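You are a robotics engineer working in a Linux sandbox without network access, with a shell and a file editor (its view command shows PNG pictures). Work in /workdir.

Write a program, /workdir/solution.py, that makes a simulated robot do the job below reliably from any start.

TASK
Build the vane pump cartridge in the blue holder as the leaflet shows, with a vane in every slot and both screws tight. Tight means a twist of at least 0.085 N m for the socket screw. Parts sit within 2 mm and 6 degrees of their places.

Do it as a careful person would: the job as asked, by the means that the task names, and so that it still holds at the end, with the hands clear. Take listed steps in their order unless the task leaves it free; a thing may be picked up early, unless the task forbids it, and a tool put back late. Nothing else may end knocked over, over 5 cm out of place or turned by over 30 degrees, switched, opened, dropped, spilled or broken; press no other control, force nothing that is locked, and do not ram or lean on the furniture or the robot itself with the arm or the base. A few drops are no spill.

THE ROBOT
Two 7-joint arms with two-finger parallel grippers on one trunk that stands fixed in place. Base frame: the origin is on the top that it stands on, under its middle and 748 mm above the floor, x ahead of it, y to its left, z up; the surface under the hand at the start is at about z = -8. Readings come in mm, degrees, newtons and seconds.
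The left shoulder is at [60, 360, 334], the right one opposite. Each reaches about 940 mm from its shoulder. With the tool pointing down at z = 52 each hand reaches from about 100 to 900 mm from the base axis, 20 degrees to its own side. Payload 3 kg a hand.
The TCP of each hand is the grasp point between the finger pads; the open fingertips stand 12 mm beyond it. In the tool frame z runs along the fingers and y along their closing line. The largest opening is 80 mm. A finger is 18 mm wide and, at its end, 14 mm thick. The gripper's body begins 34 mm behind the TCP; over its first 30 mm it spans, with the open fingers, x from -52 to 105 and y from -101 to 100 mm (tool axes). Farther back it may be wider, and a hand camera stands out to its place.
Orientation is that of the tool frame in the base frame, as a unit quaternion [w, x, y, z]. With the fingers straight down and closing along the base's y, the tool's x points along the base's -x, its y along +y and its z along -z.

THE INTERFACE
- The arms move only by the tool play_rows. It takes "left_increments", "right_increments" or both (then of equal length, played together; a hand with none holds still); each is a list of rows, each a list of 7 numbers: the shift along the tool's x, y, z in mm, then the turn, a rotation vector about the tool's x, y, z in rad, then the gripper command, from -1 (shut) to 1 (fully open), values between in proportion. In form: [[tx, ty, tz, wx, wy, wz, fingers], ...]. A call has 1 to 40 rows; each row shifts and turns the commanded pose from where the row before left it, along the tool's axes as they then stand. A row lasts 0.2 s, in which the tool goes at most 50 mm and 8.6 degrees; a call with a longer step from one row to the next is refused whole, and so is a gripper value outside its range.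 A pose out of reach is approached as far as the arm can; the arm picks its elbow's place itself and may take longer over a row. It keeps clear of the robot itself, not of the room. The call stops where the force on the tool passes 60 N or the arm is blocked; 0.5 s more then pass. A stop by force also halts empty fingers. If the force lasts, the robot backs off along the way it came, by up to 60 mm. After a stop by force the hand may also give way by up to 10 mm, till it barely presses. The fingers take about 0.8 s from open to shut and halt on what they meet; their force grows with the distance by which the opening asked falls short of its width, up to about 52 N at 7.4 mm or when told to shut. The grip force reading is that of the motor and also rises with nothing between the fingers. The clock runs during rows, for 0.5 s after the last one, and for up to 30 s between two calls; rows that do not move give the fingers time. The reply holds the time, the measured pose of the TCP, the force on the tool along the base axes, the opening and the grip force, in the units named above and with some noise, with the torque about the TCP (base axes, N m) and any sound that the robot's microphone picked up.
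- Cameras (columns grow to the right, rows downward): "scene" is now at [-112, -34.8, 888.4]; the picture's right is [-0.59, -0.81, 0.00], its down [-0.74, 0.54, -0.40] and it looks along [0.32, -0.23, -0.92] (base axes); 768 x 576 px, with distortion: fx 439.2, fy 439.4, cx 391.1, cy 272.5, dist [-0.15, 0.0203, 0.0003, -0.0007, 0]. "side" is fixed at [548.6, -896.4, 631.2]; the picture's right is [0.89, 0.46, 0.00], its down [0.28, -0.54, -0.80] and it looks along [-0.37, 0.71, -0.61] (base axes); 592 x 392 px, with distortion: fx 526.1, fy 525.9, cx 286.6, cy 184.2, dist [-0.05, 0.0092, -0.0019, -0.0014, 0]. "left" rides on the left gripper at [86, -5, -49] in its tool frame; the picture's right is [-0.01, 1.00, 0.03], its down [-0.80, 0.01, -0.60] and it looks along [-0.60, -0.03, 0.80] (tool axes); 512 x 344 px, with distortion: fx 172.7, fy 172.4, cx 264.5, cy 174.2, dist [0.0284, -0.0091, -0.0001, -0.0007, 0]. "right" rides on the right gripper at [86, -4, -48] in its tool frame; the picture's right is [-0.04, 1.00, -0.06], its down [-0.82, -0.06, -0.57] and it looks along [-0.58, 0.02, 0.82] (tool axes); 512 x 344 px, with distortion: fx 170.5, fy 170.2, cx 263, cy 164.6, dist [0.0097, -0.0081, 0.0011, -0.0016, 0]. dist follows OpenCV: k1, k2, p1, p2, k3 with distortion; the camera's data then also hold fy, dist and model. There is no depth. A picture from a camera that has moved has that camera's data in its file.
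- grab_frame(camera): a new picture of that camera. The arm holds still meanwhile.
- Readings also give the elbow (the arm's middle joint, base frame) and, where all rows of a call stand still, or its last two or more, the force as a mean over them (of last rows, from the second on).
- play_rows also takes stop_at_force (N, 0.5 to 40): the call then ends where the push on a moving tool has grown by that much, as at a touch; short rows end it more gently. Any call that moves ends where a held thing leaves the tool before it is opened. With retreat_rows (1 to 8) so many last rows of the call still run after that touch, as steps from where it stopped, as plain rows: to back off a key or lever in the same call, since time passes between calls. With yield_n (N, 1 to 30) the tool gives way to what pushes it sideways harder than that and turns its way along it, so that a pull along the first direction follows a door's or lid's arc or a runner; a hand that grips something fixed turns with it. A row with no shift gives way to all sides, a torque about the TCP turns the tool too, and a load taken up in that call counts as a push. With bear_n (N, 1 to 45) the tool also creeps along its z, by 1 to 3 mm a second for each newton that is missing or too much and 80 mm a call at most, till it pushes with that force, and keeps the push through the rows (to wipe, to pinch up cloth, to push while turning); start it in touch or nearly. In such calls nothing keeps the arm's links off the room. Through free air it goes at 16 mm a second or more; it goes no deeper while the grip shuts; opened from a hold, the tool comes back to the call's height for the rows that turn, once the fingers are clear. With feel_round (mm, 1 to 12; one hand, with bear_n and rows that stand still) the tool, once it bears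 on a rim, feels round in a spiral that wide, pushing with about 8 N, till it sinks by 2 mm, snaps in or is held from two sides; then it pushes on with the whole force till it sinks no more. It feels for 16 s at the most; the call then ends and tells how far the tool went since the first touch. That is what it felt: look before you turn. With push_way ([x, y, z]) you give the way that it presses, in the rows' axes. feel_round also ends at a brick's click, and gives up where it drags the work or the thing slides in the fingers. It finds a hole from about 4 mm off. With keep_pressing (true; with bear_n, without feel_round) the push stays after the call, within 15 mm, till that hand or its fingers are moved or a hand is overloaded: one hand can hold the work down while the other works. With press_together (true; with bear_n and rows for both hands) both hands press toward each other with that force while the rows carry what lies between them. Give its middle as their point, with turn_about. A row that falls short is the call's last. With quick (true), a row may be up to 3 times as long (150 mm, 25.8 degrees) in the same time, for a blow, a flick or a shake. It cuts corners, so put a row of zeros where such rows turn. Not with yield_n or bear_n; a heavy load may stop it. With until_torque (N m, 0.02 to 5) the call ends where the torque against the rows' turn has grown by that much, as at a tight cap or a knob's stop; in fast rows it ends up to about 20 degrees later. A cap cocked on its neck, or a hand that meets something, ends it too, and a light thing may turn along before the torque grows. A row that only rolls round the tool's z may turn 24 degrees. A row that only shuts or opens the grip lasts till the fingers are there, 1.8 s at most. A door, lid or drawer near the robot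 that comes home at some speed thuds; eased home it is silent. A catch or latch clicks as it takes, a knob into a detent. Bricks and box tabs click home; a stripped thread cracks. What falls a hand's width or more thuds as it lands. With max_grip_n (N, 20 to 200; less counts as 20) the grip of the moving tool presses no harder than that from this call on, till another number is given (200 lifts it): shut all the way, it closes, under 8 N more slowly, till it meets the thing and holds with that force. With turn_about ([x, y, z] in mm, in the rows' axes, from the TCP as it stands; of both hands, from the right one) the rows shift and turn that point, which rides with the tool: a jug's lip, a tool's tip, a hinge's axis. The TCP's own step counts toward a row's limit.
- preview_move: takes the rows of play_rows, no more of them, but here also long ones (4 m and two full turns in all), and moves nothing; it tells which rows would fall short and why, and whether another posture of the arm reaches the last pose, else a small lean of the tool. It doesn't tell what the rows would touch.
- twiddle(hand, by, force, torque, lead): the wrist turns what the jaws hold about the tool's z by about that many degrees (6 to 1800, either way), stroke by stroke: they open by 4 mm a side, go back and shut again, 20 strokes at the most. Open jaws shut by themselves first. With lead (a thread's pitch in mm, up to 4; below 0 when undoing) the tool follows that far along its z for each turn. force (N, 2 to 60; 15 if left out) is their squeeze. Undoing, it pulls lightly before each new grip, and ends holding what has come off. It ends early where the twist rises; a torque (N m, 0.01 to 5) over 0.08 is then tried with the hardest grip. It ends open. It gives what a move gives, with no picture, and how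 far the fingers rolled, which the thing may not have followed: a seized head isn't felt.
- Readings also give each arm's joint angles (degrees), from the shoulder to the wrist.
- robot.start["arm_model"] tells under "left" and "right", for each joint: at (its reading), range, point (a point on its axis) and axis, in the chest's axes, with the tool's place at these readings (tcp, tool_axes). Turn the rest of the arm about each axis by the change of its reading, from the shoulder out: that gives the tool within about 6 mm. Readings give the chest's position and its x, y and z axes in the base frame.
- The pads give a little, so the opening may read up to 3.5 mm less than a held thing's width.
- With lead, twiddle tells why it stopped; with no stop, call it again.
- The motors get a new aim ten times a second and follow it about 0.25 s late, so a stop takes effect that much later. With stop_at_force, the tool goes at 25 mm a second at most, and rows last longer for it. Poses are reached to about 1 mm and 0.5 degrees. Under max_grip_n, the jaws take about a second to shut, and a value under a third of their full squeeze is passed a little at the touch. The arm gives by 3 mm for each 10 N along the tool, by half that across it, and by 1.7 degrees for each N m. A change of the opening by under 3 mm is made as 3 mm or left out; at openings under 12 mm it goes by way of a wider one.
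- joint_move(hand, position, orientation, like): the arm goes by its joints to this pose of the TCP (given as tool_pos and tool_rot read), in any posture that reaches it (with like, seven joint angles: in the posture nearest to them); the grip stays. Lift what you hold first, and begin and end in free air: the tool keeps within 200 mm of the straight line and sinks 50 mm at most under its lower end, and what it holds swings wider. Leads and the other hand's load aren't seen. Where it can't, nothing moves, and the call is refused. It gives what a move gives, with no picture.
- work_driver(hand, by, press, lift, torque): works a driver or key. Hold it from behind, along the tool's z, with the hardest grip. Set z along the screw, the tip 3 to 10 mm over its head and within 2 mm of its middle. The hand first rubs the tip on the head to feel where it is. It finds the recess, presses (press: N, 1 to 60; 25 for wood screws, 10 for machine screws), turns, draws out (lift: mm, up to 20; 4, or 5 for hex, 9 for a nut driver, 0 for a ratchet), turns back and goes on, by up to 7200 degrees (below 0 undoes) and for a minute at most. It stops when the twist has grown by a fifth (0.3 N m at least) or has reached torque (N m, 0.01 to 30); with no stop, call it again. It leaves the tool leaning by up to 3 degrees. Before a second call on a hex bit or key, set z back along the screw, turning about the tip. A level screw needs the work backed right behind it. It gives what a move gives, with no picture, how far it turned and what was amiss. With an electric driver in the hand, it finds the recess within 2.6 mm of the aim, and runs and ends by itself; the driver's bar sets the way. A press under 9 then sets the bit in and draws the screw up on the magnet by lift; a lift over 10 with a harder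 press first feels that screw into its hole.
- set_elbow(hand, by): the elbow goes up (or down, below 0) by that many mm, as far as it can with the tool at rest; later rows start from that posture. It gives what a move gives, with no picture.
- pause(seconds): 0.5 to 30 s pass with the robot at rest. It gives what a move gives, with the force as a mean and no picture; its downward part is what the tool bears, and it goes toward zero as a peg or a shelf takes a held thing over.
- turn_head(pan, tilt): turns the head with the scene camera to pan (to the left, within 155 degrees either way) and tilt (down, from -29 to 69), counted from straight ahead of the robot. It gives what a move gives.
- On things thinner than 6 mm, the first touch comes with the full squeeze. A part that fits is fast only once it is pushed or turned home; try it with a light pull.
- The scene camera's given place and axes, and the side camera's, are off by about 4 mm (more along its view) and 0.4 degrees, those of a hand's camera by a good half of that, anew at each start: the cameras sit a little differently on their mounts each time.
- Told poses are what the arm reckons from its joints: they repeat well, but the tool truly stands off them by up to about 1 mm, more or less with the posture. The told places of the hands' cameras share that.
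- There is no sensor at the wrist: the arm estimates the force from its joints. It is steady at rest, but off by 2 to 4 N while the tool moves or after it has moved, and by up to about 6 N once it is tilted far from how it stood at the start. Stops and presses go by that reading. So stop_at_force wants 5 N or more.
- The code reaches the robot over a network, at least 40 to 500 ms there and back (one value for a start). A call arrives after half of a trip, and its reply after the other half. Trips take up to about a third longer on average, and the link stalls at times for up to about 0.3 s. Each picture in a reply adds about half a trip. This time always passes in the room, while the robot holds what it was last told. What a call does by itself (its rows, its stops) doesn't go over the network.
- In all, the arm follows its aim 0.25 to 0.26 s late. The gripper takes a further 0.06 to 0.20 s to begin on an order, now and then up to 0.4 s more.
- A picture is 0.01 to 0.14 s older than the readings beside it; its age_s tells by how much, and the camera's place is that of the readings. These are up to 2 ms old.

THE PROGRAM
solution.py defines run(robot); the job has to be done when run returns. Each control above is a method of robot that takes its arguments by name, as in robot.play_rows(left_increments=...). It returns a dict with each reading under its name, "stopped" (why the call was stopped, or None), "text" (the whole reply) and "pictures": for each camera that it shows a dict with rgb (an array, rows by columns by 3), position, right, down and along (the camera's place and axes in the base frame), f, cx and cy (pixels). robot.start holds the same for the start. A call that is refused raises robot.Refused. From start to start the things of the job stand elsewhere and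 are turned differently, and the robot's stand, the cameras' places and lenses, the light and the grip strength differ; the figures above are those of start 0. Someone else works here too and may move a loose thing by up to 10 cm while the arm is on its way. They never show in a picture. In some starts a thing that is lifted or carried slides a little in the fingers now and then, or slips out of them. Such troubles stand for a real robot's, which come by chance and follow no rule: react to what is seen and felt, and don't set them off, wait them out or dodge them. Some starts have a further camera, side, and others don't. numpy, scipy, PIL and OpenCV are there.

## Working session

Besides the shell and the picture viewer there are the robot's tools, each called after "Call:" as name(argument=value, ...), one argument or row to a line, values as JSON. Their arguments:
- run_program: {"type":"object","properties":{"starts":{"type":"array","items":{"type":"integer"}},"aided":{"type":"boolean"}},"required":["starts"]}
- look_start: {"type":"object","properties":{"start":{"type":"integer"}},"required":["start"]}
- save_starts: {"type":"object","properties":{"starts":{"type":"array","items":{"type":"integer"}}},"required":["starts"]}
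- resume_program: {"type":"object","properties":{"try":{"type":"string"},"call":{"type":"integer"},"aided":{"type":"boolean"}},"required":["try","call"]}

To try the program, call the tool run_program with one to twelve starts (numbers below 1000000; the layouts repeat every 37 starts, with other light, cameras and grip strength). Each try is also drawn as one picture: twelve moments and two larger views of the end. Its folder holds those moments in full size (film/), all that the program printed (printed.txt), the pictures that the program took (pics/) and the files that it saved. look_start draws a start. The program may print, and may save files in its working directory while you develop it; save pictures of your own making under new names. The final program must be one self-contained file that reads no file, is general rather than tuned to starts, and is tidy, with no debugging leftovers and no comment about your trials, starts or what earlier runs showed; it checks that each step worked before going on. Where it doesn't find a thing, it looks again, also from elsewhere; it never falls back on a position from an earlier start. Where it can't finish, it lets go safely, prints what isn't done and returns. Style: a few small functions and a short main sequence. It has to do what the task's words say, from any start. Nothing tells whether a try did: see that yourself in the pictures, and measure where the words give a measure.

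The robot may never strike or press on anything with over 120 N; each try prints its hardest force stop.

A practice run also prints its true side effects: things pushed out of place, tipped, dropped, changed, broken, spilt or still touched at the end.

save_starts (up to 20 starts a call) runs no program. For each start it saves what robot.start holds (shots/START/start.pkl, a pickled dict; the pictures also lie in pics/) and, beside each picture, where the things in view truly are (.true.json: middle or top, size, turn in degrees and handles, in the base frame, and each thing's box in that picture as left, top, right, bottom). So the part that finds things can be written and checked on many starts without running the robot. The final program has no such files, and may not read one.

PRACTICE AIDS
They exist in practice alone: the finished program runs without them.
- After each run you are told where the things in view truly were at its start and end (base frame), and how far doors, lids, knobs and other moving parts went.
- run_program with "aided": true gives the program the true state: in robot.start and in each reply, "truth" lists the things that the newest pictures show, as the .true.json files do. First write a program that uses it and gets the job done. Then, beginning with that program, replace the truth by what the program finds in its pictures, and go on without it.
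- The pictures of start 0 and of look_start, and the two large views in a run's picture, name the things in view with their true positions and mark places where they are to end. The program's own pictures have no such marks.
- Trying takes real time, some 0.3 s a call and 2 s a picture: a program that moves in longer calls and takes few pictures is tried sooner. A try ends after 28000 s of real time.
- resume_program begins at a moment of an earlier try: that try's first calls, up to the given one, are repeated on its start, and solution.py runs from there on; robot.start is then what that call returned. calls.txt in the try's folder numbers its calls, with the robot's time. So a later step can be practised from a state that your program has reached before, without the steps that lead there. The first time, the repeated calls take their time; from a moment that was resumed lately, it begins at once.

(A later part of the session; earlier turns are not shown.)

```bash
cd /workdir && cat src/b_arm.py src/c_bench.py
```

```text
# ---------------------------------------------------------------- arms

TOOL = frame(pitch=180)  # the tool frame of the interface, in the hand's frame


class Arm:
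    """One arm with its hand and camera. With the wrist flipped, it reaches in close to its own base."""

    def __init__(self, robot, name):
        self.robot, self.name = robot, name
        self.side = 1 if name == "right" else -1
        self.shoulder = np.add(robot.start["arm_model"][name]["point"][1], robot.start["chest position"])
        self.ready = frame(380, -300, 400) if name == "right" else frame(250, 90, 400)
        self.opening, self.flipped, self.parked = 80.0, False, False
        self.load, self.hold = None, 0.0
        self.correction = np.eye(4)
        self.note(robot.start)
        self.mount = inverse(self.pose) @ View(robot.start["pictures"][name]).camera

    def note(self, reply):
        """Takes the readings from a reply, and sees that the load is still held."""
        self.pose = frame(*reply[self.name + "_tool_pos"])
        self.pose[:3, :3] = Rotation.from_quat(np.roll(reply[self.name + "_tool_rot"], -1)).as_matrix() @ TOOL[:3, :3]
        self.width, self.joints = reply[self.name + "_width"], reply[self.name + "_joint angles"]
        if self.load and (self.width < 0.5 * self.hold or "left the tool" in str(reply.get("stopped"))):
            thing, self.load = self.load, None
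            thing.seat, thing.parent, thing.fallen = upright(thing.pose), None, True
            raise Trouble(f"the {thing.kind} slipped out of the fingers")
        return reply

    def rows(self, path, step, turn):
        rows, here = [], self.pose
        for goal in path:
            change = inverse(here @ TOOL) @ goal @ TOOL
            shift, twist = change[:3, 3], Rotation.from_matrix(change[:3, :3]).as_rotvec()
            count = int(max(length(shift) / step, np.degrees(length(twist)) / turn)) + 1
            rows += [[*Rotation.from_rotvec(-twist * i / count).apply(shift / count), *(twist / count),
                      min(self.opening / 40 - 1, 1)] for i in range(count)]
            here = goal
        return np.array(rows).tolist()

    def reaches(self, path):
        rows = self.rows(path[::-1 - len(path) // 36][::-1], 1000, 90)
        return "every row is in reach" in self.robot.preview_move(**{self.name + "_increments": rows})["text"]

    def move(self, *path, step=35.0, **options):
        """Goes through the poses. Tells whether it got through without a stop."""
        rows = self.rows(path, step, 8.4)
        for first in range(0, len(rows), 40):
            reply = self.note(self.robot.play_rows(**{self.name + "_increments": rows[first:first + 40]}, **options))
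            if reply["stopped"]:
                return False
        return True

    def touch(self, pose, force=8):
        """Goes slowly toward a pose. Tells whether it met something."""
        return not self.move(pose, step=4, stop_at_force=force)

    def press(self, force, **options):
        self.move(*[self.pose] * 6, bear_n=force, **options)

    def settle(self, pose, within, below=0.0):
        """Nudges the hand till the point so far below its TCP stands right. The joints stick, so it takes tries."""
        for _ in range(6):
            miss = carry(pose - self.pose, [0, 0, -below])
            if length(miss[:2]) < within and abs(miss[2]) < max(within, 0.8):
                return
            self.move(frame(*0.8 * miss) @ self.pose)
            within *= 1.15

    def set_fingers(self, opening):
        self.opening = opening
        self.move(*[self.pose] * 3)

    def grasp(self, thing, width):
        self.set_fingers(0)
        if not width - 2.2 < self.width < width + 1:
            found = self.width
            self.set_fingers(max(found, width) + 12)
            raise Missing(f"the fingers closed to {found} mm on the {thing.kind}")
        seat = inverse(self.pose) @ thing.pose
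        seat[1, 3] = 0
        self.load, self.hold, thing.parent, thing.seat = thing, self.width, self, seat

    def release(self, parent, seat):
        thing, self.load = self.load, None
        thing.parent, thing.seat = parent, seat
        self.set_fingers(self.hold + 11)

    def look(self):
        view = View(self.robot.grab_frame(camera=self.name)["pictures"][self.name])
        view.hand, view.width = view.camera @ inverse(self.mount), self.width
        view.camera = view.camera @ self.correction
        return view

    def bearing(self, pose, flipped):
        """A pose as seen from the shoulder: azimuth, radius, height, the hand's roll, pitch and lean."""
        x, y, z, yaw, pitch, lean = numbers(frame(*-self.shoulder[:2]) @ pose)
        azimuth, middle = np.degrees(np.arctan2(y, x)), 180 if flipped else 55
        return np.array([azimuth, np.hypot(x, y), z, wrap(self.side * (yaw - azimuth) - middle), pitch, lean])

    def at(self, azimuth, radius, z, roll, pitch=0.0, lean=0.0):
        yaw = azimuth + self.side * (roll + (180 if self.flipped else 55))
        return frame(*(self.shoulder[:2] + polar(radius, azimuth)), z, yaw, pitch, lean)

    def slack(self, pose, flipped):
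        """How far a pose lies within the arm's reach, in mm or degrees."""
        azimuth, radius, z, roll = self.bearing(pose @ frame(z=207), flipped)[:4]
        span = np.hypot(radius + (60 if flipped else -80), z - self.shoulder[2])
        headroom = 572 - z - 0.86 * radius if flipped else np.inf
        return min(span - 200, 712 - span, 135 - abs(roll), 150 - abs(azimuth), headroom)

    def path(self, corners):
        """The poses of a path that goes round the shoulder from bearing to bearing."""
        path = []
        for a, b in zip(corners, corners[1:]):
            azimuth, radius, z, roll, pitch, lean = b - a
            way = length([np.radians(azimuth) * max(a[1], b[1]), radius, z])
            count = int(np.ceil(max(way / 33, length([azimuth + self.side * roll, pitch, lean]) / 7.8) - 0.02))
            path += [self.at(*(a + (b - a) * (i + 1) / count)) for i in range(count)]
        return path

    def take_posture(self, pose, like):
        orientation = np.roll(Rotation.from_matrix((pose @ TOOL)[:3, :3]).as_quat(), 1)
        self.note(self.robot.joint_move(hand=self.name, position=pose[:3, 3].tolist(),
                                        orientation=orientation.tolist(), like=like))

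    def flip_pose(self):
        return self.at(-100, 230, 150, -90) if self.flipped else self.at(-100, 340, 200, 35)

    def flip(self):
        """Flips the wrist over, beside the robot. The hand has to stand at flip_pose()."""
        self.flipped = not self.flipped
        self.take_posture(self.flip_pose(), [-112, 0, 0, 158, -145, -20, 45] if self.flipped
                          else [-100, -20, 0, 165, 0, 40, -90])

    def unwind(self):
        """Undoes the twist that the upper arm gathers over many moves. The hand has to stand at its ready pose."""
        if abs(self.joints[2]) > 35:
            self.take_posture(self.ready, [10, -45, 0, 146, 0, 77, 10] if self.side > 0
                              else [55, -42, 0, 146, 0, 76, 55])

    def park(self):
        """Lifts the hand out of the way of the other arm and of the scene camera."""
        over = [at_height(self.ready, 620)] if self.side < 0 else []
        self.move(at_height(self.pose, max(400, self.pose[2, 3])), *over, frame(330, -330 * self.side, 620), step=48)
        self.parked = True

    def unpark(self):
        self.move(at_height(self.ready, 620), self.ready, step=48)
        self.parked = False


# ---------------------------------------------------------------- the bench

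def patch(width, depth, z, spacing=10):
    """Points all over a level oblong."""
    return np.array([(x, y, z) for x in np.linspace(-width / 2, width / 2, int(width / spacing) + 2)
                     for y in np.linspace(-depth / 2, depth / 2, int(depth / spacing) + 2)])


def drum(radius, *heights):
    return np.array([(x, y, z) for z in heights for x, y in circle(radius)[::2 if radius < 40 else 4]])


SHAPES = {name: np.vstack(parts) for name, parts in {
    "holder": [patch(124, 96, 12), patch(112, 84, 16, 200), drum(38, 17), drum(32, 17), drum(5.5, 40, 56),
               drum(3, 23) + [0, 29.4, 0]],
    "vane block": [patch(140, 66, 14)], "pin block": [patch(186, 50, 27)],
    "port plate": [drum(30, 0, 14), drum(20, 14)], "pressure plate": [drum(30, 0, 12), drum(12, 26)],
    "cam ring": [drum(30, 0, 24), drum(22, 24)], "rotor": [drum(18.5, 0, 24), drum(9, 24)],
    "vane": [patch(10, 3, 0), patch(10, 3, 23.5)], "dowel": [drum(2.5, 0, 15, 30, 46)],
    "screw": [drum(3, 0, 20), drum(5, 51)], "key": [drum(3, 0, 30), patch(72, 17, 84)],
}.items()}

MAST = np.vstack([drum(55, 20, 55), patch(190, 70, 95) - [25, 0, 0], patch(190, 70, 110) - [25, 0, 0],
                  *[patch(44, 44, z, 30) - [0.23 * (z - 105), 0, 0] for z in range(110, 500, 25)]])
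ARM_BASE = np.vstack([drum(99, *range(20, 300, 40)), drum(125, 330)])


class Thing:
    """Something on the bench. Its seat is its pose on its parent (a thing or an arm), or on the table.

    A part too slender to stand by itself has a store: the seats of the block that it comes in.
    """

    def __init__(self, kind, seat, store=None):
        self.kind, self.seat, self.store, self.fallen = kind, seat, store, False
        self.parent = store and store.parent

    @property
    def held(self):
        return isinstance(self.parent, Arm)

    @property
    def pose(self):
        return self.parent.pose @ self.seat if self.parent else self.seat

    @property
    def points(self):
        return carry(self.pose, SHAPES[self.kind])


def hand_boxes(opening, other_opening, load=None):
    """Boxes round one half of a hand that moves between two openings, and round its load: lowest, highest x, y, z."""
    near, far = sorted((opening / 2, other_opening / 2))
    boxes = [[-9, near, -12, 9, far + 14, 10], [-11, near, 10, 11, far + 25, 34], [-32, -1, 34, 32, 104, 135],
             [30, -1, 42, 53, 18, 88], [-120, -1, 42, -30, 22, 105], [-48, -1, 135, 48, 48, 265]]
    if load:
        points = carry(load.seat, SHAPES[load.kind])
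        boxes.append([*points.min(0), *points.max(0)])
    return np.array(boxes)[:, None]


def clearance(pose, boxes, points):
    """The least gap between the hand and the points."""
    local = carry(inverse(pose), points)
    local[:, 1] = abs(local[:, 1])
    local = local[(local[:, 1] < 135) & (abs(local[:, 0] + 33) < 117) & (local[:, 2] > boxes[..., 2].min() - 30)]
    return np.maximum(boxes[..., :3] - local, local - boxes[..., 3:]).max(-1).min(initial=30)


class Bench:
    """The robot and what it knows of the things before it."""

    def __init__(self, robot):
        self.robot = robot
        self.left, self.right = Arm(robot, "left"), Arm(robot, "right")
        self.things, self.dead_ends = {}, []
        self.leaflet_foot, self.leaflet = None, np.zeros((0, 3))
        self.table, self.scene_error = -5.0, np.zeros(3)

    def other(self, arm):
        return self.left if arm is self.right else self.right

    def obstacles(self, *without):
        bases = [ARM_BASE + arm.shoulder * [1, 1, 0] for arm in (self.left, self.right)]
        things = [thing.points for thing in self.things.values() if thing not in without and not thing.fallen]
        return np.vstack([self.leaflet, MAST, *bases, *things])

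    def strain(self, arm, flipped, poses, boxes, points):
        """How near the limits of reach and the obstacles these poses lie; infinite if beyond."""
        slack = min(arm.slack(pose, flipped) for pose in poses)
        if slack < -12 or any(posture == (arm, flipped) and distance(pose, end) < 10 and length((pose - end)[:3, :3]) < 0.3
                            for posture, end in self.dead_ends for pose in poses):
            return np.inf
        gap = min(clearance(pose, boxes, points) for pose in poses)
        return 6 * np.exp(-slack / 20) + 6 * np.exp(-gap / 4) if gap > 0 else np.inf

    def give_up(self, arm, goal):
        """Notes that the arm does not get to a pose, so that the next plan avoids it."""
        self.dead_ends.append(((arm, arm.flipped), goal))
        raise OutOfReach(f"the {arm.name} hand finds no way to {goal[:3, 3].round()}")

    def routes(self, arm, goal):
        """Paths to the goal that keep off the obstacles: over them if it can be, else with random detours."""
        points = self.obstacles(arm.load)
        boxes = hand_boxes(arm.width, arm.width if arm.load else arm.opening, arm.load)

        def gap(pose):
            return min(clearance(pose, boxes, points), arm.slack(pose, arm.flipped) + 25)

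        ends = np.array([arm.bearing(pose, arm.flipped) for pose in (arm.pose, goal)])
        first, last, chance = gap(arm.pose), gap(goal), np.random.default_rng(0)
        for trial in range(500):
            corners = ends[[0, 0, 1, 1]]
            corners[1:3, 2] = ends[:, 2].max() + 20 * (trial % 8)
            if trial >= 8:
                corners[1:3] = (corners[1:3] + ends) / 2 + chance.normal(size=(2, 6)) * [10, 60, 40, 25, 0, 0]
                corners[:, 2] = np.maximum(corners[:, 2], ends[:, 2].min())
            path = arm.path(corners) + [goal]
            steps = np.arange(len(path))
            wanted = np.minimum(np.minimum(first + steps, last + steps[::-1] - 1) - 2, 18 - trial / 35)
            if all(gap(pose) > least for pose, least in zip(path, wanted)):
                yield path

    def travel(self, arm, goal):
        """Goes round the obstacles to a pose in free air."""
        path = next(filter(arm.reaches, islice(self.routes(arm, goal), 12)), None)
        if path is None:
            self.give_up(arm, goal)
        if not arm.move(*path) or distance(goal, arm.pose) > 15:
            raise Missing(f"the {arm.name} hand was stopped on its way to {goal[:3, 3].round()}")
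        shoulder, twist = np.sin(np.radians(arm.joints[1:3]))
        if abs(shoulder * twist) > 0.25 and not arm.flipped:
            arm.note(self.robot.set_elbow(hand=arm.name, by=200))
        arm.settle(goal, 4)

    def put_away(self, arm):
        if not arm.parked:
            self.engage(arm, False)
            self.travel(arm, arm.ready)
            arm.unwind()
            arm.park()

    def engage(self, arm, flipped):
        """Makes this arm, in this posture, the one at work."""
        if arm.parked:
            self.put_away(self.other(arm))
            arm.unpark()
        if arm.flipped != flipped:
            self.travel(arm, arm.flip_pose())
            arm.flip()

    def postures(self):
        """Each arm and posture, with the cost of changing to it."""
        return [(arm, flipped, 0.8 * arm.parked + 0.8 * (arm.flipped != flipped) + 6 * flipped)
                for arm, flipped in ((self.left, False), (self.right, False), (self.right, True))]

    def look_at(self, arm, above):
        """Takes a picture from near a pose, with the camera as nearly over the TCP's place as there is room."""
        boxes = hand_boxes(arm.width, arm.width if arm.load else arm.opening, arm.load)
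        points = self.obstacles(arm.load)
        ahead = upright(above)[:3, 0]
        shift = min((0, 12, 24, 35, 46),
                    key=lambda x: self.strain(arm, arm.flipped, [frame(*x * ahead) @ above], boxes, points) - x / 12)
        self.travel(arm, frame(*shift * ahead) @ above)
        return arm.look()
```

```bash
cd /workdir && cat src/d_find.py
```

```text
# ---------------------------------------------------------------- finding things

SURE = {"holder": 0.33, "vane block": 0.52, "pin block": 0.52, "port plate": 0.52, "pressure plate": 0.52,
        "cam ring": 0.42, "rotor": 0.42}  # the score from which a thing counts as found in an overview


def overviews(bench):
    """Pictures of the table from ever more places: first by the head, then by the right hand."""
    for arm in (bench.left, bench.right):
        bench.put_away(arm)
    for pan in (0, -35, 35):
        bench.robot.turn_head(pan=pan, tilt=69)
        view = View(bench.robot.grab_frame(camera="scene")["pictures"]["scene"])
        view.camera[:3, 3] += bench.scene_error
        yield view
    if len(bench.leaflet):
        bench.engage(bench.right, False)
        for azimuth, roll in ((-90, 35), (-20, 35), (58, -20), (62, 65)):
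            bench.travel(bench.right, bench.right.at(azimuth, 350, 340, roll))
            yield bench.right.look()


def survey(bench, names, thorough=False):
    """Finds roughly where the named things stand on the table. Looks on till it is sure of them all."""
    things, scores = bench.things, dict.fromkeys(names, 0.0)

    def allowed(grid):
        x, y, _ = np.moveaxis(carry(inverse(bench.leaflet_foot), grid), -1, 0)
        free = (y < 0) | (abs(x) > 210 + y / 4)
        if name.endswith("block"):
            free &= length(grid - things["holder"].pose[:3, 3], axis=-1) < 420
        for other in EDGES:
            if other != name and scores.get(other, 1) > SURE[other] and not things[other].fallen:
                outside = abs(carry(inverse(things[other].pose), grid)) > abs(SHAPES[other]).max(0) + 5
                free &= outside[..., :2].any(-1)
        return free

    for view in overviews(bench):
        if not len(bench.leaflet):
            bench.leaflet_foot, bench.leaflet = find_leaflet(view, bench.table)
        for name in names * bool(len(bench.leaflet)):
            score, pose = sweep(view, name, frame(250, -60, bench.table), 460, 2, allowed=allowed)
            if score > scores[name] and (scores[name] < SURE[name] or thorough):
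                scores[name] = score
                things.setdefault(name, Thing(name, pose)).seat = right_way_round(view, name, pose)
        print('survey', {name[:5]: (round(float(scores[name]), 2), *numbers(things[name].seat)[[0, 1, 3]].astype(int).tolist()) for name in names if name in things})  # DEV
        if all(scores[name] > SURE[name] for name in names) and not thorough:
            return
    if not all(scores.values()):
        raise Trouble("the things on the table were not found")


def stock(things):
    """Adds the parts that stand in the two blocks."""
    vanes = Target(things["vane block"], turns([frame(x, y, 5, 90) for x, y in VANE_SEATS], 180), (34, 9, 0))
    pins = Target(things["pin block"], turns([frame(x, 0, 5, 90) for x in PIN_SEATS.values()], 30), (40, 22, 0))
    for i, seat in enumerate(vanes.seats[::2]):
        things[f"vane {i + 1}"] = Thing("vane", seat, vanes)
    for name, seat in zip(PIN_SEATS, pins.seats[::12]):
        things[name] = Thing(name.split()[0], seat, pins)


def find_everything(bench):
    bench.right.park()
    bench.left.park()
    survey(bench, list(EDGES))
    stock(bench.things)
    for arm in (bench.left, bench.right):
        calibrate(bench, arm)


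def locate(view, name, guess, half=25, free=(0, 1, 3)):
    """Finds a thing closely, near a guess."""
    score, pose = sweep(view, name, guess, half, 1.0, 14 if name.endswith("block") else 180)
    pose, support = fit(view, EDGES[name], pose, free, (5, 3, 2, 1.5))
    print(' locate', name, round(score, 2), round(support, 2), 'moved', numbers(inverse(guess) @ pose)[:4])  # DEV
    if support < 0.4:
        raise Missing(f"the {name} is not where it was")
    return pose if name.endswith("block") else right_way_round(view, name, pose)


def refresh(view, thing):
    """Corrects the pose of a thing that is known closely. Gives its support."""
    pose, support = fit(view, EDGES[thing.kind], thing.pose, reaches=(4, 2, 1.5))
    print(' mark', thing.kind, round(support, 2), numbers(inverse(thing.pose) @ pose)[[0, 1, 3]])  # DEV
    if support > 0.35:
        thing.seat = inverse(thing.parent.pose) @ pose if thing.parent else pose
    return support


def which_plate(view, pose):
    """Tells the two plates apart by the height of the bore's rim."""
    flat, hubbed = (match_edges(view, view.camera, outline(circle(7), DARK, z), pose, 1.5)[3].mean() for z in (13, 25))
    print(' bore', round(flat, 2), round(hubbed, 2))  # DEV
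    return "port plate" if flat > hubbed else "pressure plate"


def calibrate(bench, arm):
    """Finds how a hand's camera truly sits, and the table's height, from pictures of the pads and the holder."""
    holder, points = bench.things["holder"], bench.obstacles()
    centre = holder.pose[:3, 3].copy()
    choices = [(flipped, [frame(*centre, yaw) @ frame(x, 0, z) for x, z in ((45, 160), (20, 86), (65, 86))])
               for yaw in range(0, 360, 15) for flipped in {False, arm is bench.right}]
    flipped, poses = min(choices, key=lambda choice: 3 * choice[0] + bench.strain(arm, *choice, hand_boxes(0, 80), points))
    bench.engage(arm, flipped)
    views = []
    for pose, arm.opening in zip(poses, (0, 40, 80)):
        bench.travel(arm, pose)
        arm.set_fingers(arm.opening)
        views.append(arm.look())
    guess = sweep(views[0], "holder", holder.pose, 35, 2.5, 14)[1]

    def sights(values):
        return [(view, view.camera @ frame(*values[4:]), *sight) for view in views for sight in
                ((EDGES["holder"], guess @ frame(*values[:4])), (pad_edges(view.width), view.hand @ PAD_FACE))]

    values, support = adjust(sights, [0.01] * 7 + [2] * 3, (14, 10, 6, 3, 1.5))
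    arm.correction, views[2].camera = frame(*values[4:]), views[2].camera @ frame(*values[4:])
    holder.seat = right_way_round(views[2], "holder", guess @ frame(*values[:4]))
    print('calib', arm.name, flipped, numbers(holder.seat)[:4], values[4:], round(support, 2))  # DEV
    if support < 0.4:
        raise Trouble(f"the {arm.name} camera does not see the holder clearly")
    shift = holder.seat[:3, 3] - centre
    bench.table = holder.seat[2, 3]
    bench.scene_error += shift
    bench.leaflet += shift
    for thing in bench.things.values():
        if not thing.parent and thing is not holder:
            thing.seat = frame(*shift) @ thing.seat


def look_round(bench, centre, height):
    """Pictures of a place from as many as four sides."""
    points, boxes = bench.obstacles(), hand_boxes(80, 80)
    stands = [frame(*centre, yaw) @ frame(x, y, height) for yaw in range(0, 360, 30)
              for x, y in ((10, 0), (-50, 0), (10, 70), (10, -70))]
    choices = [(arm, flipped, change, [pose for pose in stands if bench.strain(arm, flipped, [pose], boxes, points) < 3])
               for arm, flipped, change in bench.postures()]
    arm, flipped, _, stands = max(choices, key=lambda choice: len(choice[3]) - 8 * choice[2])
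    bench.engage(arm, flipped)
    arm.opening, chosen = 80, []
    for _ in stands[:4]:
        chosen.append(max(stands, key=lambda pose: min([110] + [distance(pose @ arm.mount, other @ arm.mount) for other in chosen])
                          - 0.7 * length(pose[:2, 3] - centre[:2])))
    views = []
    for pose in sorted(chosen, key=lambda pose: arm.bearing(pose, flipped)[3]):
        with suppress(OutOfReach):
            bench.travel(arm, pose)
            views.append(arm.look())
    return views
```

```bash
cd /workdir && cat src/e_job.py
```

```text
# ---------------------------------------------------------------- moving parts

# How a part is held. height: the TCP over its foot; width: between the pads; turn: the step between the hand's
# possible turns on it.
Handling = namedtuple("Handling", "height width turn")
HANDLING = {"port plate": Handling(19, 60, 15), "dowel": Handling(42, 5, 15), "rotor": Handling(20, 36.8, 15),
            "cam ring": Handling(18, 60, 15), "vane": Handling(25, 3, 180), "pressure plate": Handling(14, 60, 15),
            "screw": Handling(48, 10, 15), "key": Handling(76, 17, 180)}
ROOM = 12  # how much wider than a part the fingers open

# Where a part goes: one of the seats on a parent. Heights over the seat: where it is clear of everything, where it
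# meets a rim (any number of these), and where it is let go.
Target = namedtuple("Target", "parent seats heights")
Move = namedtuple("Move", "cost arm flipped grip seat", defaults=[None] * 4)


def turns(seats, step):
    return [seat @ frame(yaw=yaw) for seat in seats for yaw in range(0, 360, step)]


def seat_pose(target, seat):
    return target.parent.pose @ seat if target.parent else seat


def approach(kind, pose, grip):
    """Where the hand stands over a part, and where it grasps it."""
    return [pose @ grip @ frame(z=SHAPES[kind][:, 2].max() + 32 - grip[2, 3]), pose @ grip]


def cheapest(moves):
    return min(moves, key=lambda move: move.cost, default=Move(np.inf))


class Planner:
    """Weighs the ways to pick up a thing and to put it down. A way that is barred costs infinitely much."""

    def __init__(self, bench, thing, *ignored):
        self.bench, self.thing, self.how = bench, thing, HANDLING[thing.kind]
        self.points, self.known = bench.obstacles(thing, *ignored), {}
        self.boxes = hand_boxes(self.how.width, self.how.width + ROOM)

    def cost(self, arm, flipped, poses):
        key = arm, flipped, (poses[-1].round(2) + 0.0).tobytes()
            self.known[key] = self.bench.strain(arm, flipped, poses, self.boxes, self.points)
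            if self.known[key] < np.inf:
                overhead = [poses[0] @ frame(x=46)]
                self.known[key] += min(3, self.bench.strain(arm, flipped, overhead, self.boxes, self.points))

    def put_down(self, move, target):
        """Completes a move with the free seat that is reached most easily."""
        taken = [other.seat for other in self.bench.things.values() if other is not self.thing and other.store
                 and self.thing.store and other.parent is target.parent]
        return cheapest(move._replace(seat=seat, cost=move.cost + self.cost(move.arm, move.flipped, [
            raised(seat_pose(target, seat) @ move.grip, target.heights[end]) for end in (0, -1)]))
            for seat in target.seats if all(distance(seat, other) > 3 for other in taken))

    def transfer(self, start, target, pitches=(0,)):
        grips = [frame(0, 0, self.how.height + abs(pitch) / 12, turn, pitch)
                 for turn in range(0, 360, self.how.turn) for pitch in pitches]
        picks = [Move(change + 4 * (1 - grip[2, 2]) + self.cost(arm, flipped, approach(self.thing.kind, start, grip)),
                      arm, flipped, grip) for grip in grips for arm, flipped, change in self.bench.postures()]
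        best = Move(np.inf)
        for move in sorted(picks, key=lambda move: move.cost):
            if move.cost < best.cost - 0.5:
                best = cheapest([best, self.put_down(move, target)])
        return best


def free_spots(bench, thing):
    """The places on the table, near the holder, that have the most room round them."""
    points, holder = bench.obstacles(thing), bench.things["holder"].pose
    spots = [frame(x, y, bench.table) for x in range(170, 421, 25) for y in range(-250, 201, 25)]

    def room(spot):
        gaps = length(points[:, :2] - spot[:2, 3], axis=1) - np.clip(points[:, 2] - bench.table, 0, 70)
        return min(gaps.min(), 60) - 0.05 * distance(spot, holder)

    return Target(None, turns(sorted(spots, key=room)[-3:], 45), (25, 0))


def stopovers(bench, thing, target):
    """The places to put a thing aside from which it is brought to the target most easily."""
    planner, store = Planner(bench, thing), thing.store or free_spots(bench, thing)
    costs = [planner.transfer(seat_pose(store, seat), target).cost for seat in store.seats]
    return store._replace(seats=[seat for seat, cost in zip(store.seats, costs) if cost <= min(costs) + 3])


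def fetch(bench, thing, target, pitches=(0,), lift=True):
    """Picks up a thing, if a hand can bring it to the target. It first looks, till plan and picture agree."""
    for _ in range(5):
        move = Planner(bench, thing).transfer(thing.pose, target, pitches)
        print('plan', thing.kind, round(float(move.cost), 1), move.cost < np.inf and (move.arm.name, move.flipped, numbers(move.grip)[3:5].round().tolist()))  # DEV
        if move.cost == np.inf:
            return False
        arm, before, root = move.arm, thing.pose, thing.parent or thing
        bench.engage(arm, move.flipped)
        arm.opening = HANDLING[thing.kind].width + ROOM
        view = bench.look_at(arm, approach(thing.kind, before, move.grip)[0])
        root.seat = locate(view, root.kind, root.pose)
        if thing.kind == "port plate" != which_plate(view, thing.pose):
            other = bench.things["pressure plate"]
            thing.seat, other.seat = other.seat, thing.seat
        if distance(before, thing.pose) < 6 and abs(numbers(inverse(before) @ thing.pose)[3]) < 6:
            pick(bench, arm, thing, move.grip, lift)
            return True
    raise Missing(f"the {thing.kind} is not seen clearly")


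def pick(bench, arm, thing, grip, lift):
    above, grasp = approach(thing.kind, thing.pose, grip)
    near = above @ frame(z=-14)
    if not arm.reaches([above, grasp]):
        bench.give_up(arm, grasp)
    arm.move(above, near)
    arm.settle(near, 1.5)
    if arm.touch(grasp, 10) and distance(grasp, arm.pose) > 3:
        raise Missing(f"the fingers met something on their way to the {thing.kind}")
    arm.settle(grasp, 0.8)
    arm.grasp(thing, HANDLING[thing.kind].width)
    if lift:
        arm.move(raised(above, 4), step=12)


def lower(arm, home, heights):
    """Lowers the load past each rim, feeling for the way in where it catches. Tells whether it got past them all."""
    def height():
        return (arm.pose - home)[2, 3]

    arm.touch(raised(home, heights[1] + 2))
    for rim, floor in zip(heights[1:-1], [*np.add(heights[2:-1], 4), heights[-1]]):
        arm.settle(raised(home, max(rim + 2, height())), 0.3, -arm.load.seat[2, 3])
        for force, radius in ((8, 3), (14, 5)):
            if arm.touch(raised(home, floor - 2) if radius == 3 else raised(arm.pose, floor - 4 - height()), force) and height() > rim - 1.5:
                arm.press(10, feel_round=radius)
            print(' down', rim, numbers(inverse(home) @ arm.pose)[:4])  # DEV
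            if height() < floor + 1.5:
                break
        if height() > max(rim - 3, floor + 1.5):
            return False
    return True


def best_seat(bench, thing, target):
    """The seat for a thing that is held, if its hand gets to one."""
    move = Planner(bench, thing).put_down(Move(0, thing.parent, thing.parent.flipped, inverse(thing.seat)), target)
    return move.seat if move.cost < np.inf else None


def take(bench, thing, target):
    """Gets a thing into a hand that can bring it to the target, if need be by way of a stopover."""
    for _ in range(2):
        if best_seat(bench, thing, target) is not None if thing.held else fetch(bench, thing, target):
            return thing.parent
        aside = stopovers(bench, thing, target)
        if thing.held or fetch(bench, thing, aside, (0,) if thing.store else (-25, -15, 0, 15, 30, 42, 52)):
            place(bench, thing, aside)
    raise Missing(f"no hand can take the {thing.kind}")


def place(bench, thing, target):
    arm, grip = thing.parent, inverse(thing.seat)
    seat = best_seat(bench, thing, target)
    if seat is None:
        raise Trouble(f"the {thing.kind} cannot be put down")
    over = raised(seat_pose(target, seat) @ grip, target.heights[0])
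    if target.parent:
        aim(bench, bench.look_at(arm, over), target.parent)
        in_hand(bench, thing)  # DEV
    home = seat_pose(target, seat) @ grip
    over = raised(home, target.heights[0])
    bench.travel(arm, over)
    press_fit = thing.kind == "dowel" and target.parent.kind == "port plate"
    if not target.parent:
        arm.touch(raised(home, -3))
    elif not lower(arm, home, target.heights) or press_fit and not press_home(arm, home):
        arm.move(over, step=12)
        raise Trouble(f"the {thing.kind} does not go into its place")
    arm.release(target.parent, seat)
    arm.move(over if target.parent else arm.pose @ frame(z=40), step=20)
    if press_fit:
        feel_top(arm, thing)
    if thing.kind in EDGES and target.parent:
        view = bench.look_at(arm, over)
        print(' free z', numbers(inverse(thing.pose) @ fit(view, EDGES[thing.kind], thing.pose, (0, 1, 2, 3))[0])[:4])  # DEV
        if refresh(view, thing) < 0.4:
            raise Trouble(f"the {thing.kind} is not seen in its place")
    elif thing.kind == "vane": bench.look_at(arm, over)  # DEV


def aim(bench, view, parent):
    """Corrects the pose of what a part goes into, as the camera of the hand at work sees it."""
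    if parent.kind.endswith("block"):
        parent.seat = locate(view, parent.kind, parent.pose)
    else:
        for mark in dict.fromkeys([bench.things["holder"], parent]):
            refresh(view, mark)


def press_home(arm, home):
    for force in (15, 30, 45):
        if (arm.pose - home)[2, 3] > 0.7:
            arm.press(force)
            arm.settle(at_height(home, arm.pose[2, 3]), 0.5)
            print(' press', force, numbers(inverse(home) @ arm.pose)[:4])  # DEV
    return (arm.pose - home)[2, 3] < 8


def feel_top(arm, dowel):
    """Feels with the shut fingers whether a dowel is all the way in, and pushes it on if not."""
    over, top = arm.pose, at_height(arm.pose, dowel.points[:, 2].max() + 12)
    arm.set_fingers(0)
    arm.move(raised(top, 16))
    arm.touch(raised(top, -2))
    print(' top', (arm.pose - top)[2, 3])  # DEV
    if (arm.pose - top)[2, 3] > 0.8:
        arm.press(45)
        print(' top', (arm.pose - top)[2, 3])  # DEV
    arm.move(over)


# ---------------------------------------------------------------- the job

def persist(bench, step, *arguments):
    """Does a step, and after trouble backs off, finds what has moved, and tries again."""
    misses = 0
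    for tries_left in range(7, -1, -1):
        try:
            return step(bench, *arguments)
        except Trouble as trouble:
            if not tries_left:
                raise
            print(f"trying again: {trouble}")
            for arm in (bench.left, bench.right):
                if not arm.parked and arm.pose[2, 3] < bench.table + 70:
                    arm.move(arm.pose @ frame(z=36), step=12)
            if isinstance(trouble, Missing):
                misses += 1
                survey(bench, [name for name in list(EDGES)[1:] if not bench.things[name].parent], misses > 1)


def recover(bench, thing):
    arm = bench.left if bench.right.parked else bench.right
    arm.opening = 80
    view = bench.look_at(arm, at_height(upright(arm.pose), bench.table + 130))
    fallen(bench, thing)  # DEV
    if thing.store: return  # DEV
    thing.fallen, thing.seat = False, at_height(thing.seat, bench.table)
    thing.seat = locate(view, thing.kind, thing.seat, 90)


def install(bench, thing, target):
    if thing.fallen:
        recover(bench, thing)
    if thing.fallen: return  # DEV
    if thing.parent is not target.parent or all(distance(thing.seat, seat) > 6 for seat in target.seats):
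        take(bench, thing, target)
        place(bench, thing, target)
        mark_state(bench, thing)  # DEV


def roomy_place(bench, vanes, target):
    """The nearest place to which the vane block can slide, by its last vane, so that all vanes can be put in."""
    block, handle = vanes[0].parent, vanes[-1]
    planner, body = Planner(bench, handle, block, *vanes), np.array([[[-70, -33, -10, 70, 33, 40]]])
    others = planner.points[planner.points[:, 2] < bench.table + 32]
    least = min(clearance(block.pose, body, others) - 1, 10)
    slides = [(0, 0, 0), *product(range(20, 161, 20), range(0, 360, 20), (0, -25, 25, -50, 50))]
    best = Move(np.inf, seat=block.pose)
    for way, heading, turn in sorted(slides, key=lambda slide: slide[0] + abs(slide[2])):
        poses = [frame(*polar(share * way, heading)) @ handle.pose @ frame(yaw=share * turn) @ inverse(handle.seat)
                 for share in (0.25, 0.5, 0.75, 1)]
        effort = (way > 0) * 2 + (way + abs(turn)) / 30
        if effort < best.cost - 3 and all(clearance(pose, body, others) > least for pose in poses):
            costs = [planner.transfer(poses[-1] @ vane.seat, target).cost for vane in vanes]
            if max(costs) + effort < best.cost and planner.transfer(handle.pose, slid(handle, poses[-1])).cost < np.inf:
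                best = Move(max(costs) + effort, seat=poses[-1])
    print('roomy', numbers(inverse(block.pose) @ best.seat)[:4].round(), round(best.cost))  # DEV
    return best.seat


def slid(vane, goal):
    return Target(Thing("vane block", goal), [vane.seat], (30, 14))


def slide_block(bench, vane, goal):
    """Slides the vane block over the table, by one of its vanes."""
    block, seat = vane.parent, vane.seat
    if distance(block.pose, goal) > 12:
        if not fetch(bench, vane, slid(vane, goal), lift=False):
            raise Missing("no hand can slide the vane block")
        arm = vane.parent
        ends = [arm.pose, at_height(goal @ seat @ inverse(vane.seat), arm.pose[2, 3])]
        arm.move(*arm.path([arm.bearing(pose, arm.flipped) for pose in ends]), stop_at_force=15)
        block.seat = at_height(upright(vane.pose @ inverse(seat)), bench.table)
        arm.release(block, seat)
        arm.move(raised(arm.pose, 32), step=12)


def fill_slots(bench):
    """Puts in the vanes. If the arm's base hides some, their block is slid out, and back before the last one."""
    block, slots = bench.things["vane block"], [frame(*polar(14.2, angle), 0, angle) for angle in SLOT_ANGLES]
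    target = Target(bench.things["rotor"], turns(slots, 180), (48, 24, 21))
    vanes = [thing for thing in bench.things.values() if thing.parent is block]
    if not vanes: return  # DEV
    handle = min(vanes, key=lambda vane: Planner(bench, vane).transfer(vane.pose, target).cost)
    vanes.sort(key=lambda vane: (vane is handle, -length(vane.pose[:3, 3] - bench.left.shoulder)))
    start, roomy = block.pose, roomy_place(bench, vanes, target)
    persist(bench, slide_block, handle, roomy)
    for vane in vanes:
        if vane is handle and distance(start, roomy) > 12:
            persist(bench, slide_block, handle, start)
        persist(bench, install, vane, target)


def tighten(bench, screw):
    key, plate = bench.things["key"], bench.things["pressure plate"]
    target = Target(screw, turns([frame(z=51)], 15), (26, 13))
    arm = take(bench, key, target)
    seat = best_seat(bench, key, target)
    aim(bench, bench.look_at(arm, raised(screw.pose @ seat @ inverse(key.seat), 26)), plate)
    in_hand(bench, key)  # DEV
    head = screw.pose @ seat @ inverse(key.seat)
    bench.travel(arm, raised(head, 26))
    mark_state(bench, screw)  # DEV
    arm.touch(raised(head, -3), 6)
    start = at_height(head, arm.pose[2, 3] + 7)
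    arm.move(start)
    arm.settle(start, 0.5, 76)
    tight = 0
    for _ in range(10):
        reply = arm.note(bench.robot.work_driver(hand=arm.name, by=7200, press=10, lift=5, torque=0.25))
        print(' driven', numbers(inverse(head) @ arm.pose))  # DEV
        arm.move(upright(arm.pose @ frame(z=-76)) @ frame(z=76))
        tight = tight + 1 if "twist" in str(reply["stopped"]) else 0
        if tight > 1 and reply["turned"] < 30 or "recess" in str(reply["stopped"]):
            break
    arm.move(at_height(arm.pose, head[2, 3] + 26), step=6)
    mark_state(bench, screw)  # DEV
    if tight < 2:
        raise Trouble("a screw is not tight")


def build(bench):
    things = bench.things

    def put(name, parent, seats, *heights):
        persist(bench, install, things[name], Target(things[parent], seats, heights))

    put("port plate", "holder", [frame(z=12)], 60, 44, 11, 0)
    for name in ("dowel 1", "dowel 2"):
        put(name, "port plate", turns([frame(*hole) for hole in DOWEL_HOLES], 15), 62, 14, 12)
    put("rotor", "holder", turns([frame(z=26)], 90), 48, 30, 0)
    put("cam ring", "port plate", turns([frame(z=14)], 180), 48, 32, 0)
    fill_slots(bench)
    put("pressure plate", "cam ring", turns([frame(z=24)], 180), 24, 8, 0)
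    for name in ("screw 2", "screw 1"):
        put(name, "pressure plate", turns([frame(*hole, -33) for hole in SCREW_HOLES], 15), 75, 45, 11)
    for name in ("screw 1", "screw 2"):
        persist(bench, tighten, things[name])
    put("key", "pin block", [frame(PIN_SEATS["key"], 0, 5, 90)], 40, 22, 0)


def run(robot):
    bench = Bench(robot)
    if not restore(bench):  # DEV
        find_everything(bench)
        mark_state(bench, None)  # DEV
    build(bench)
```

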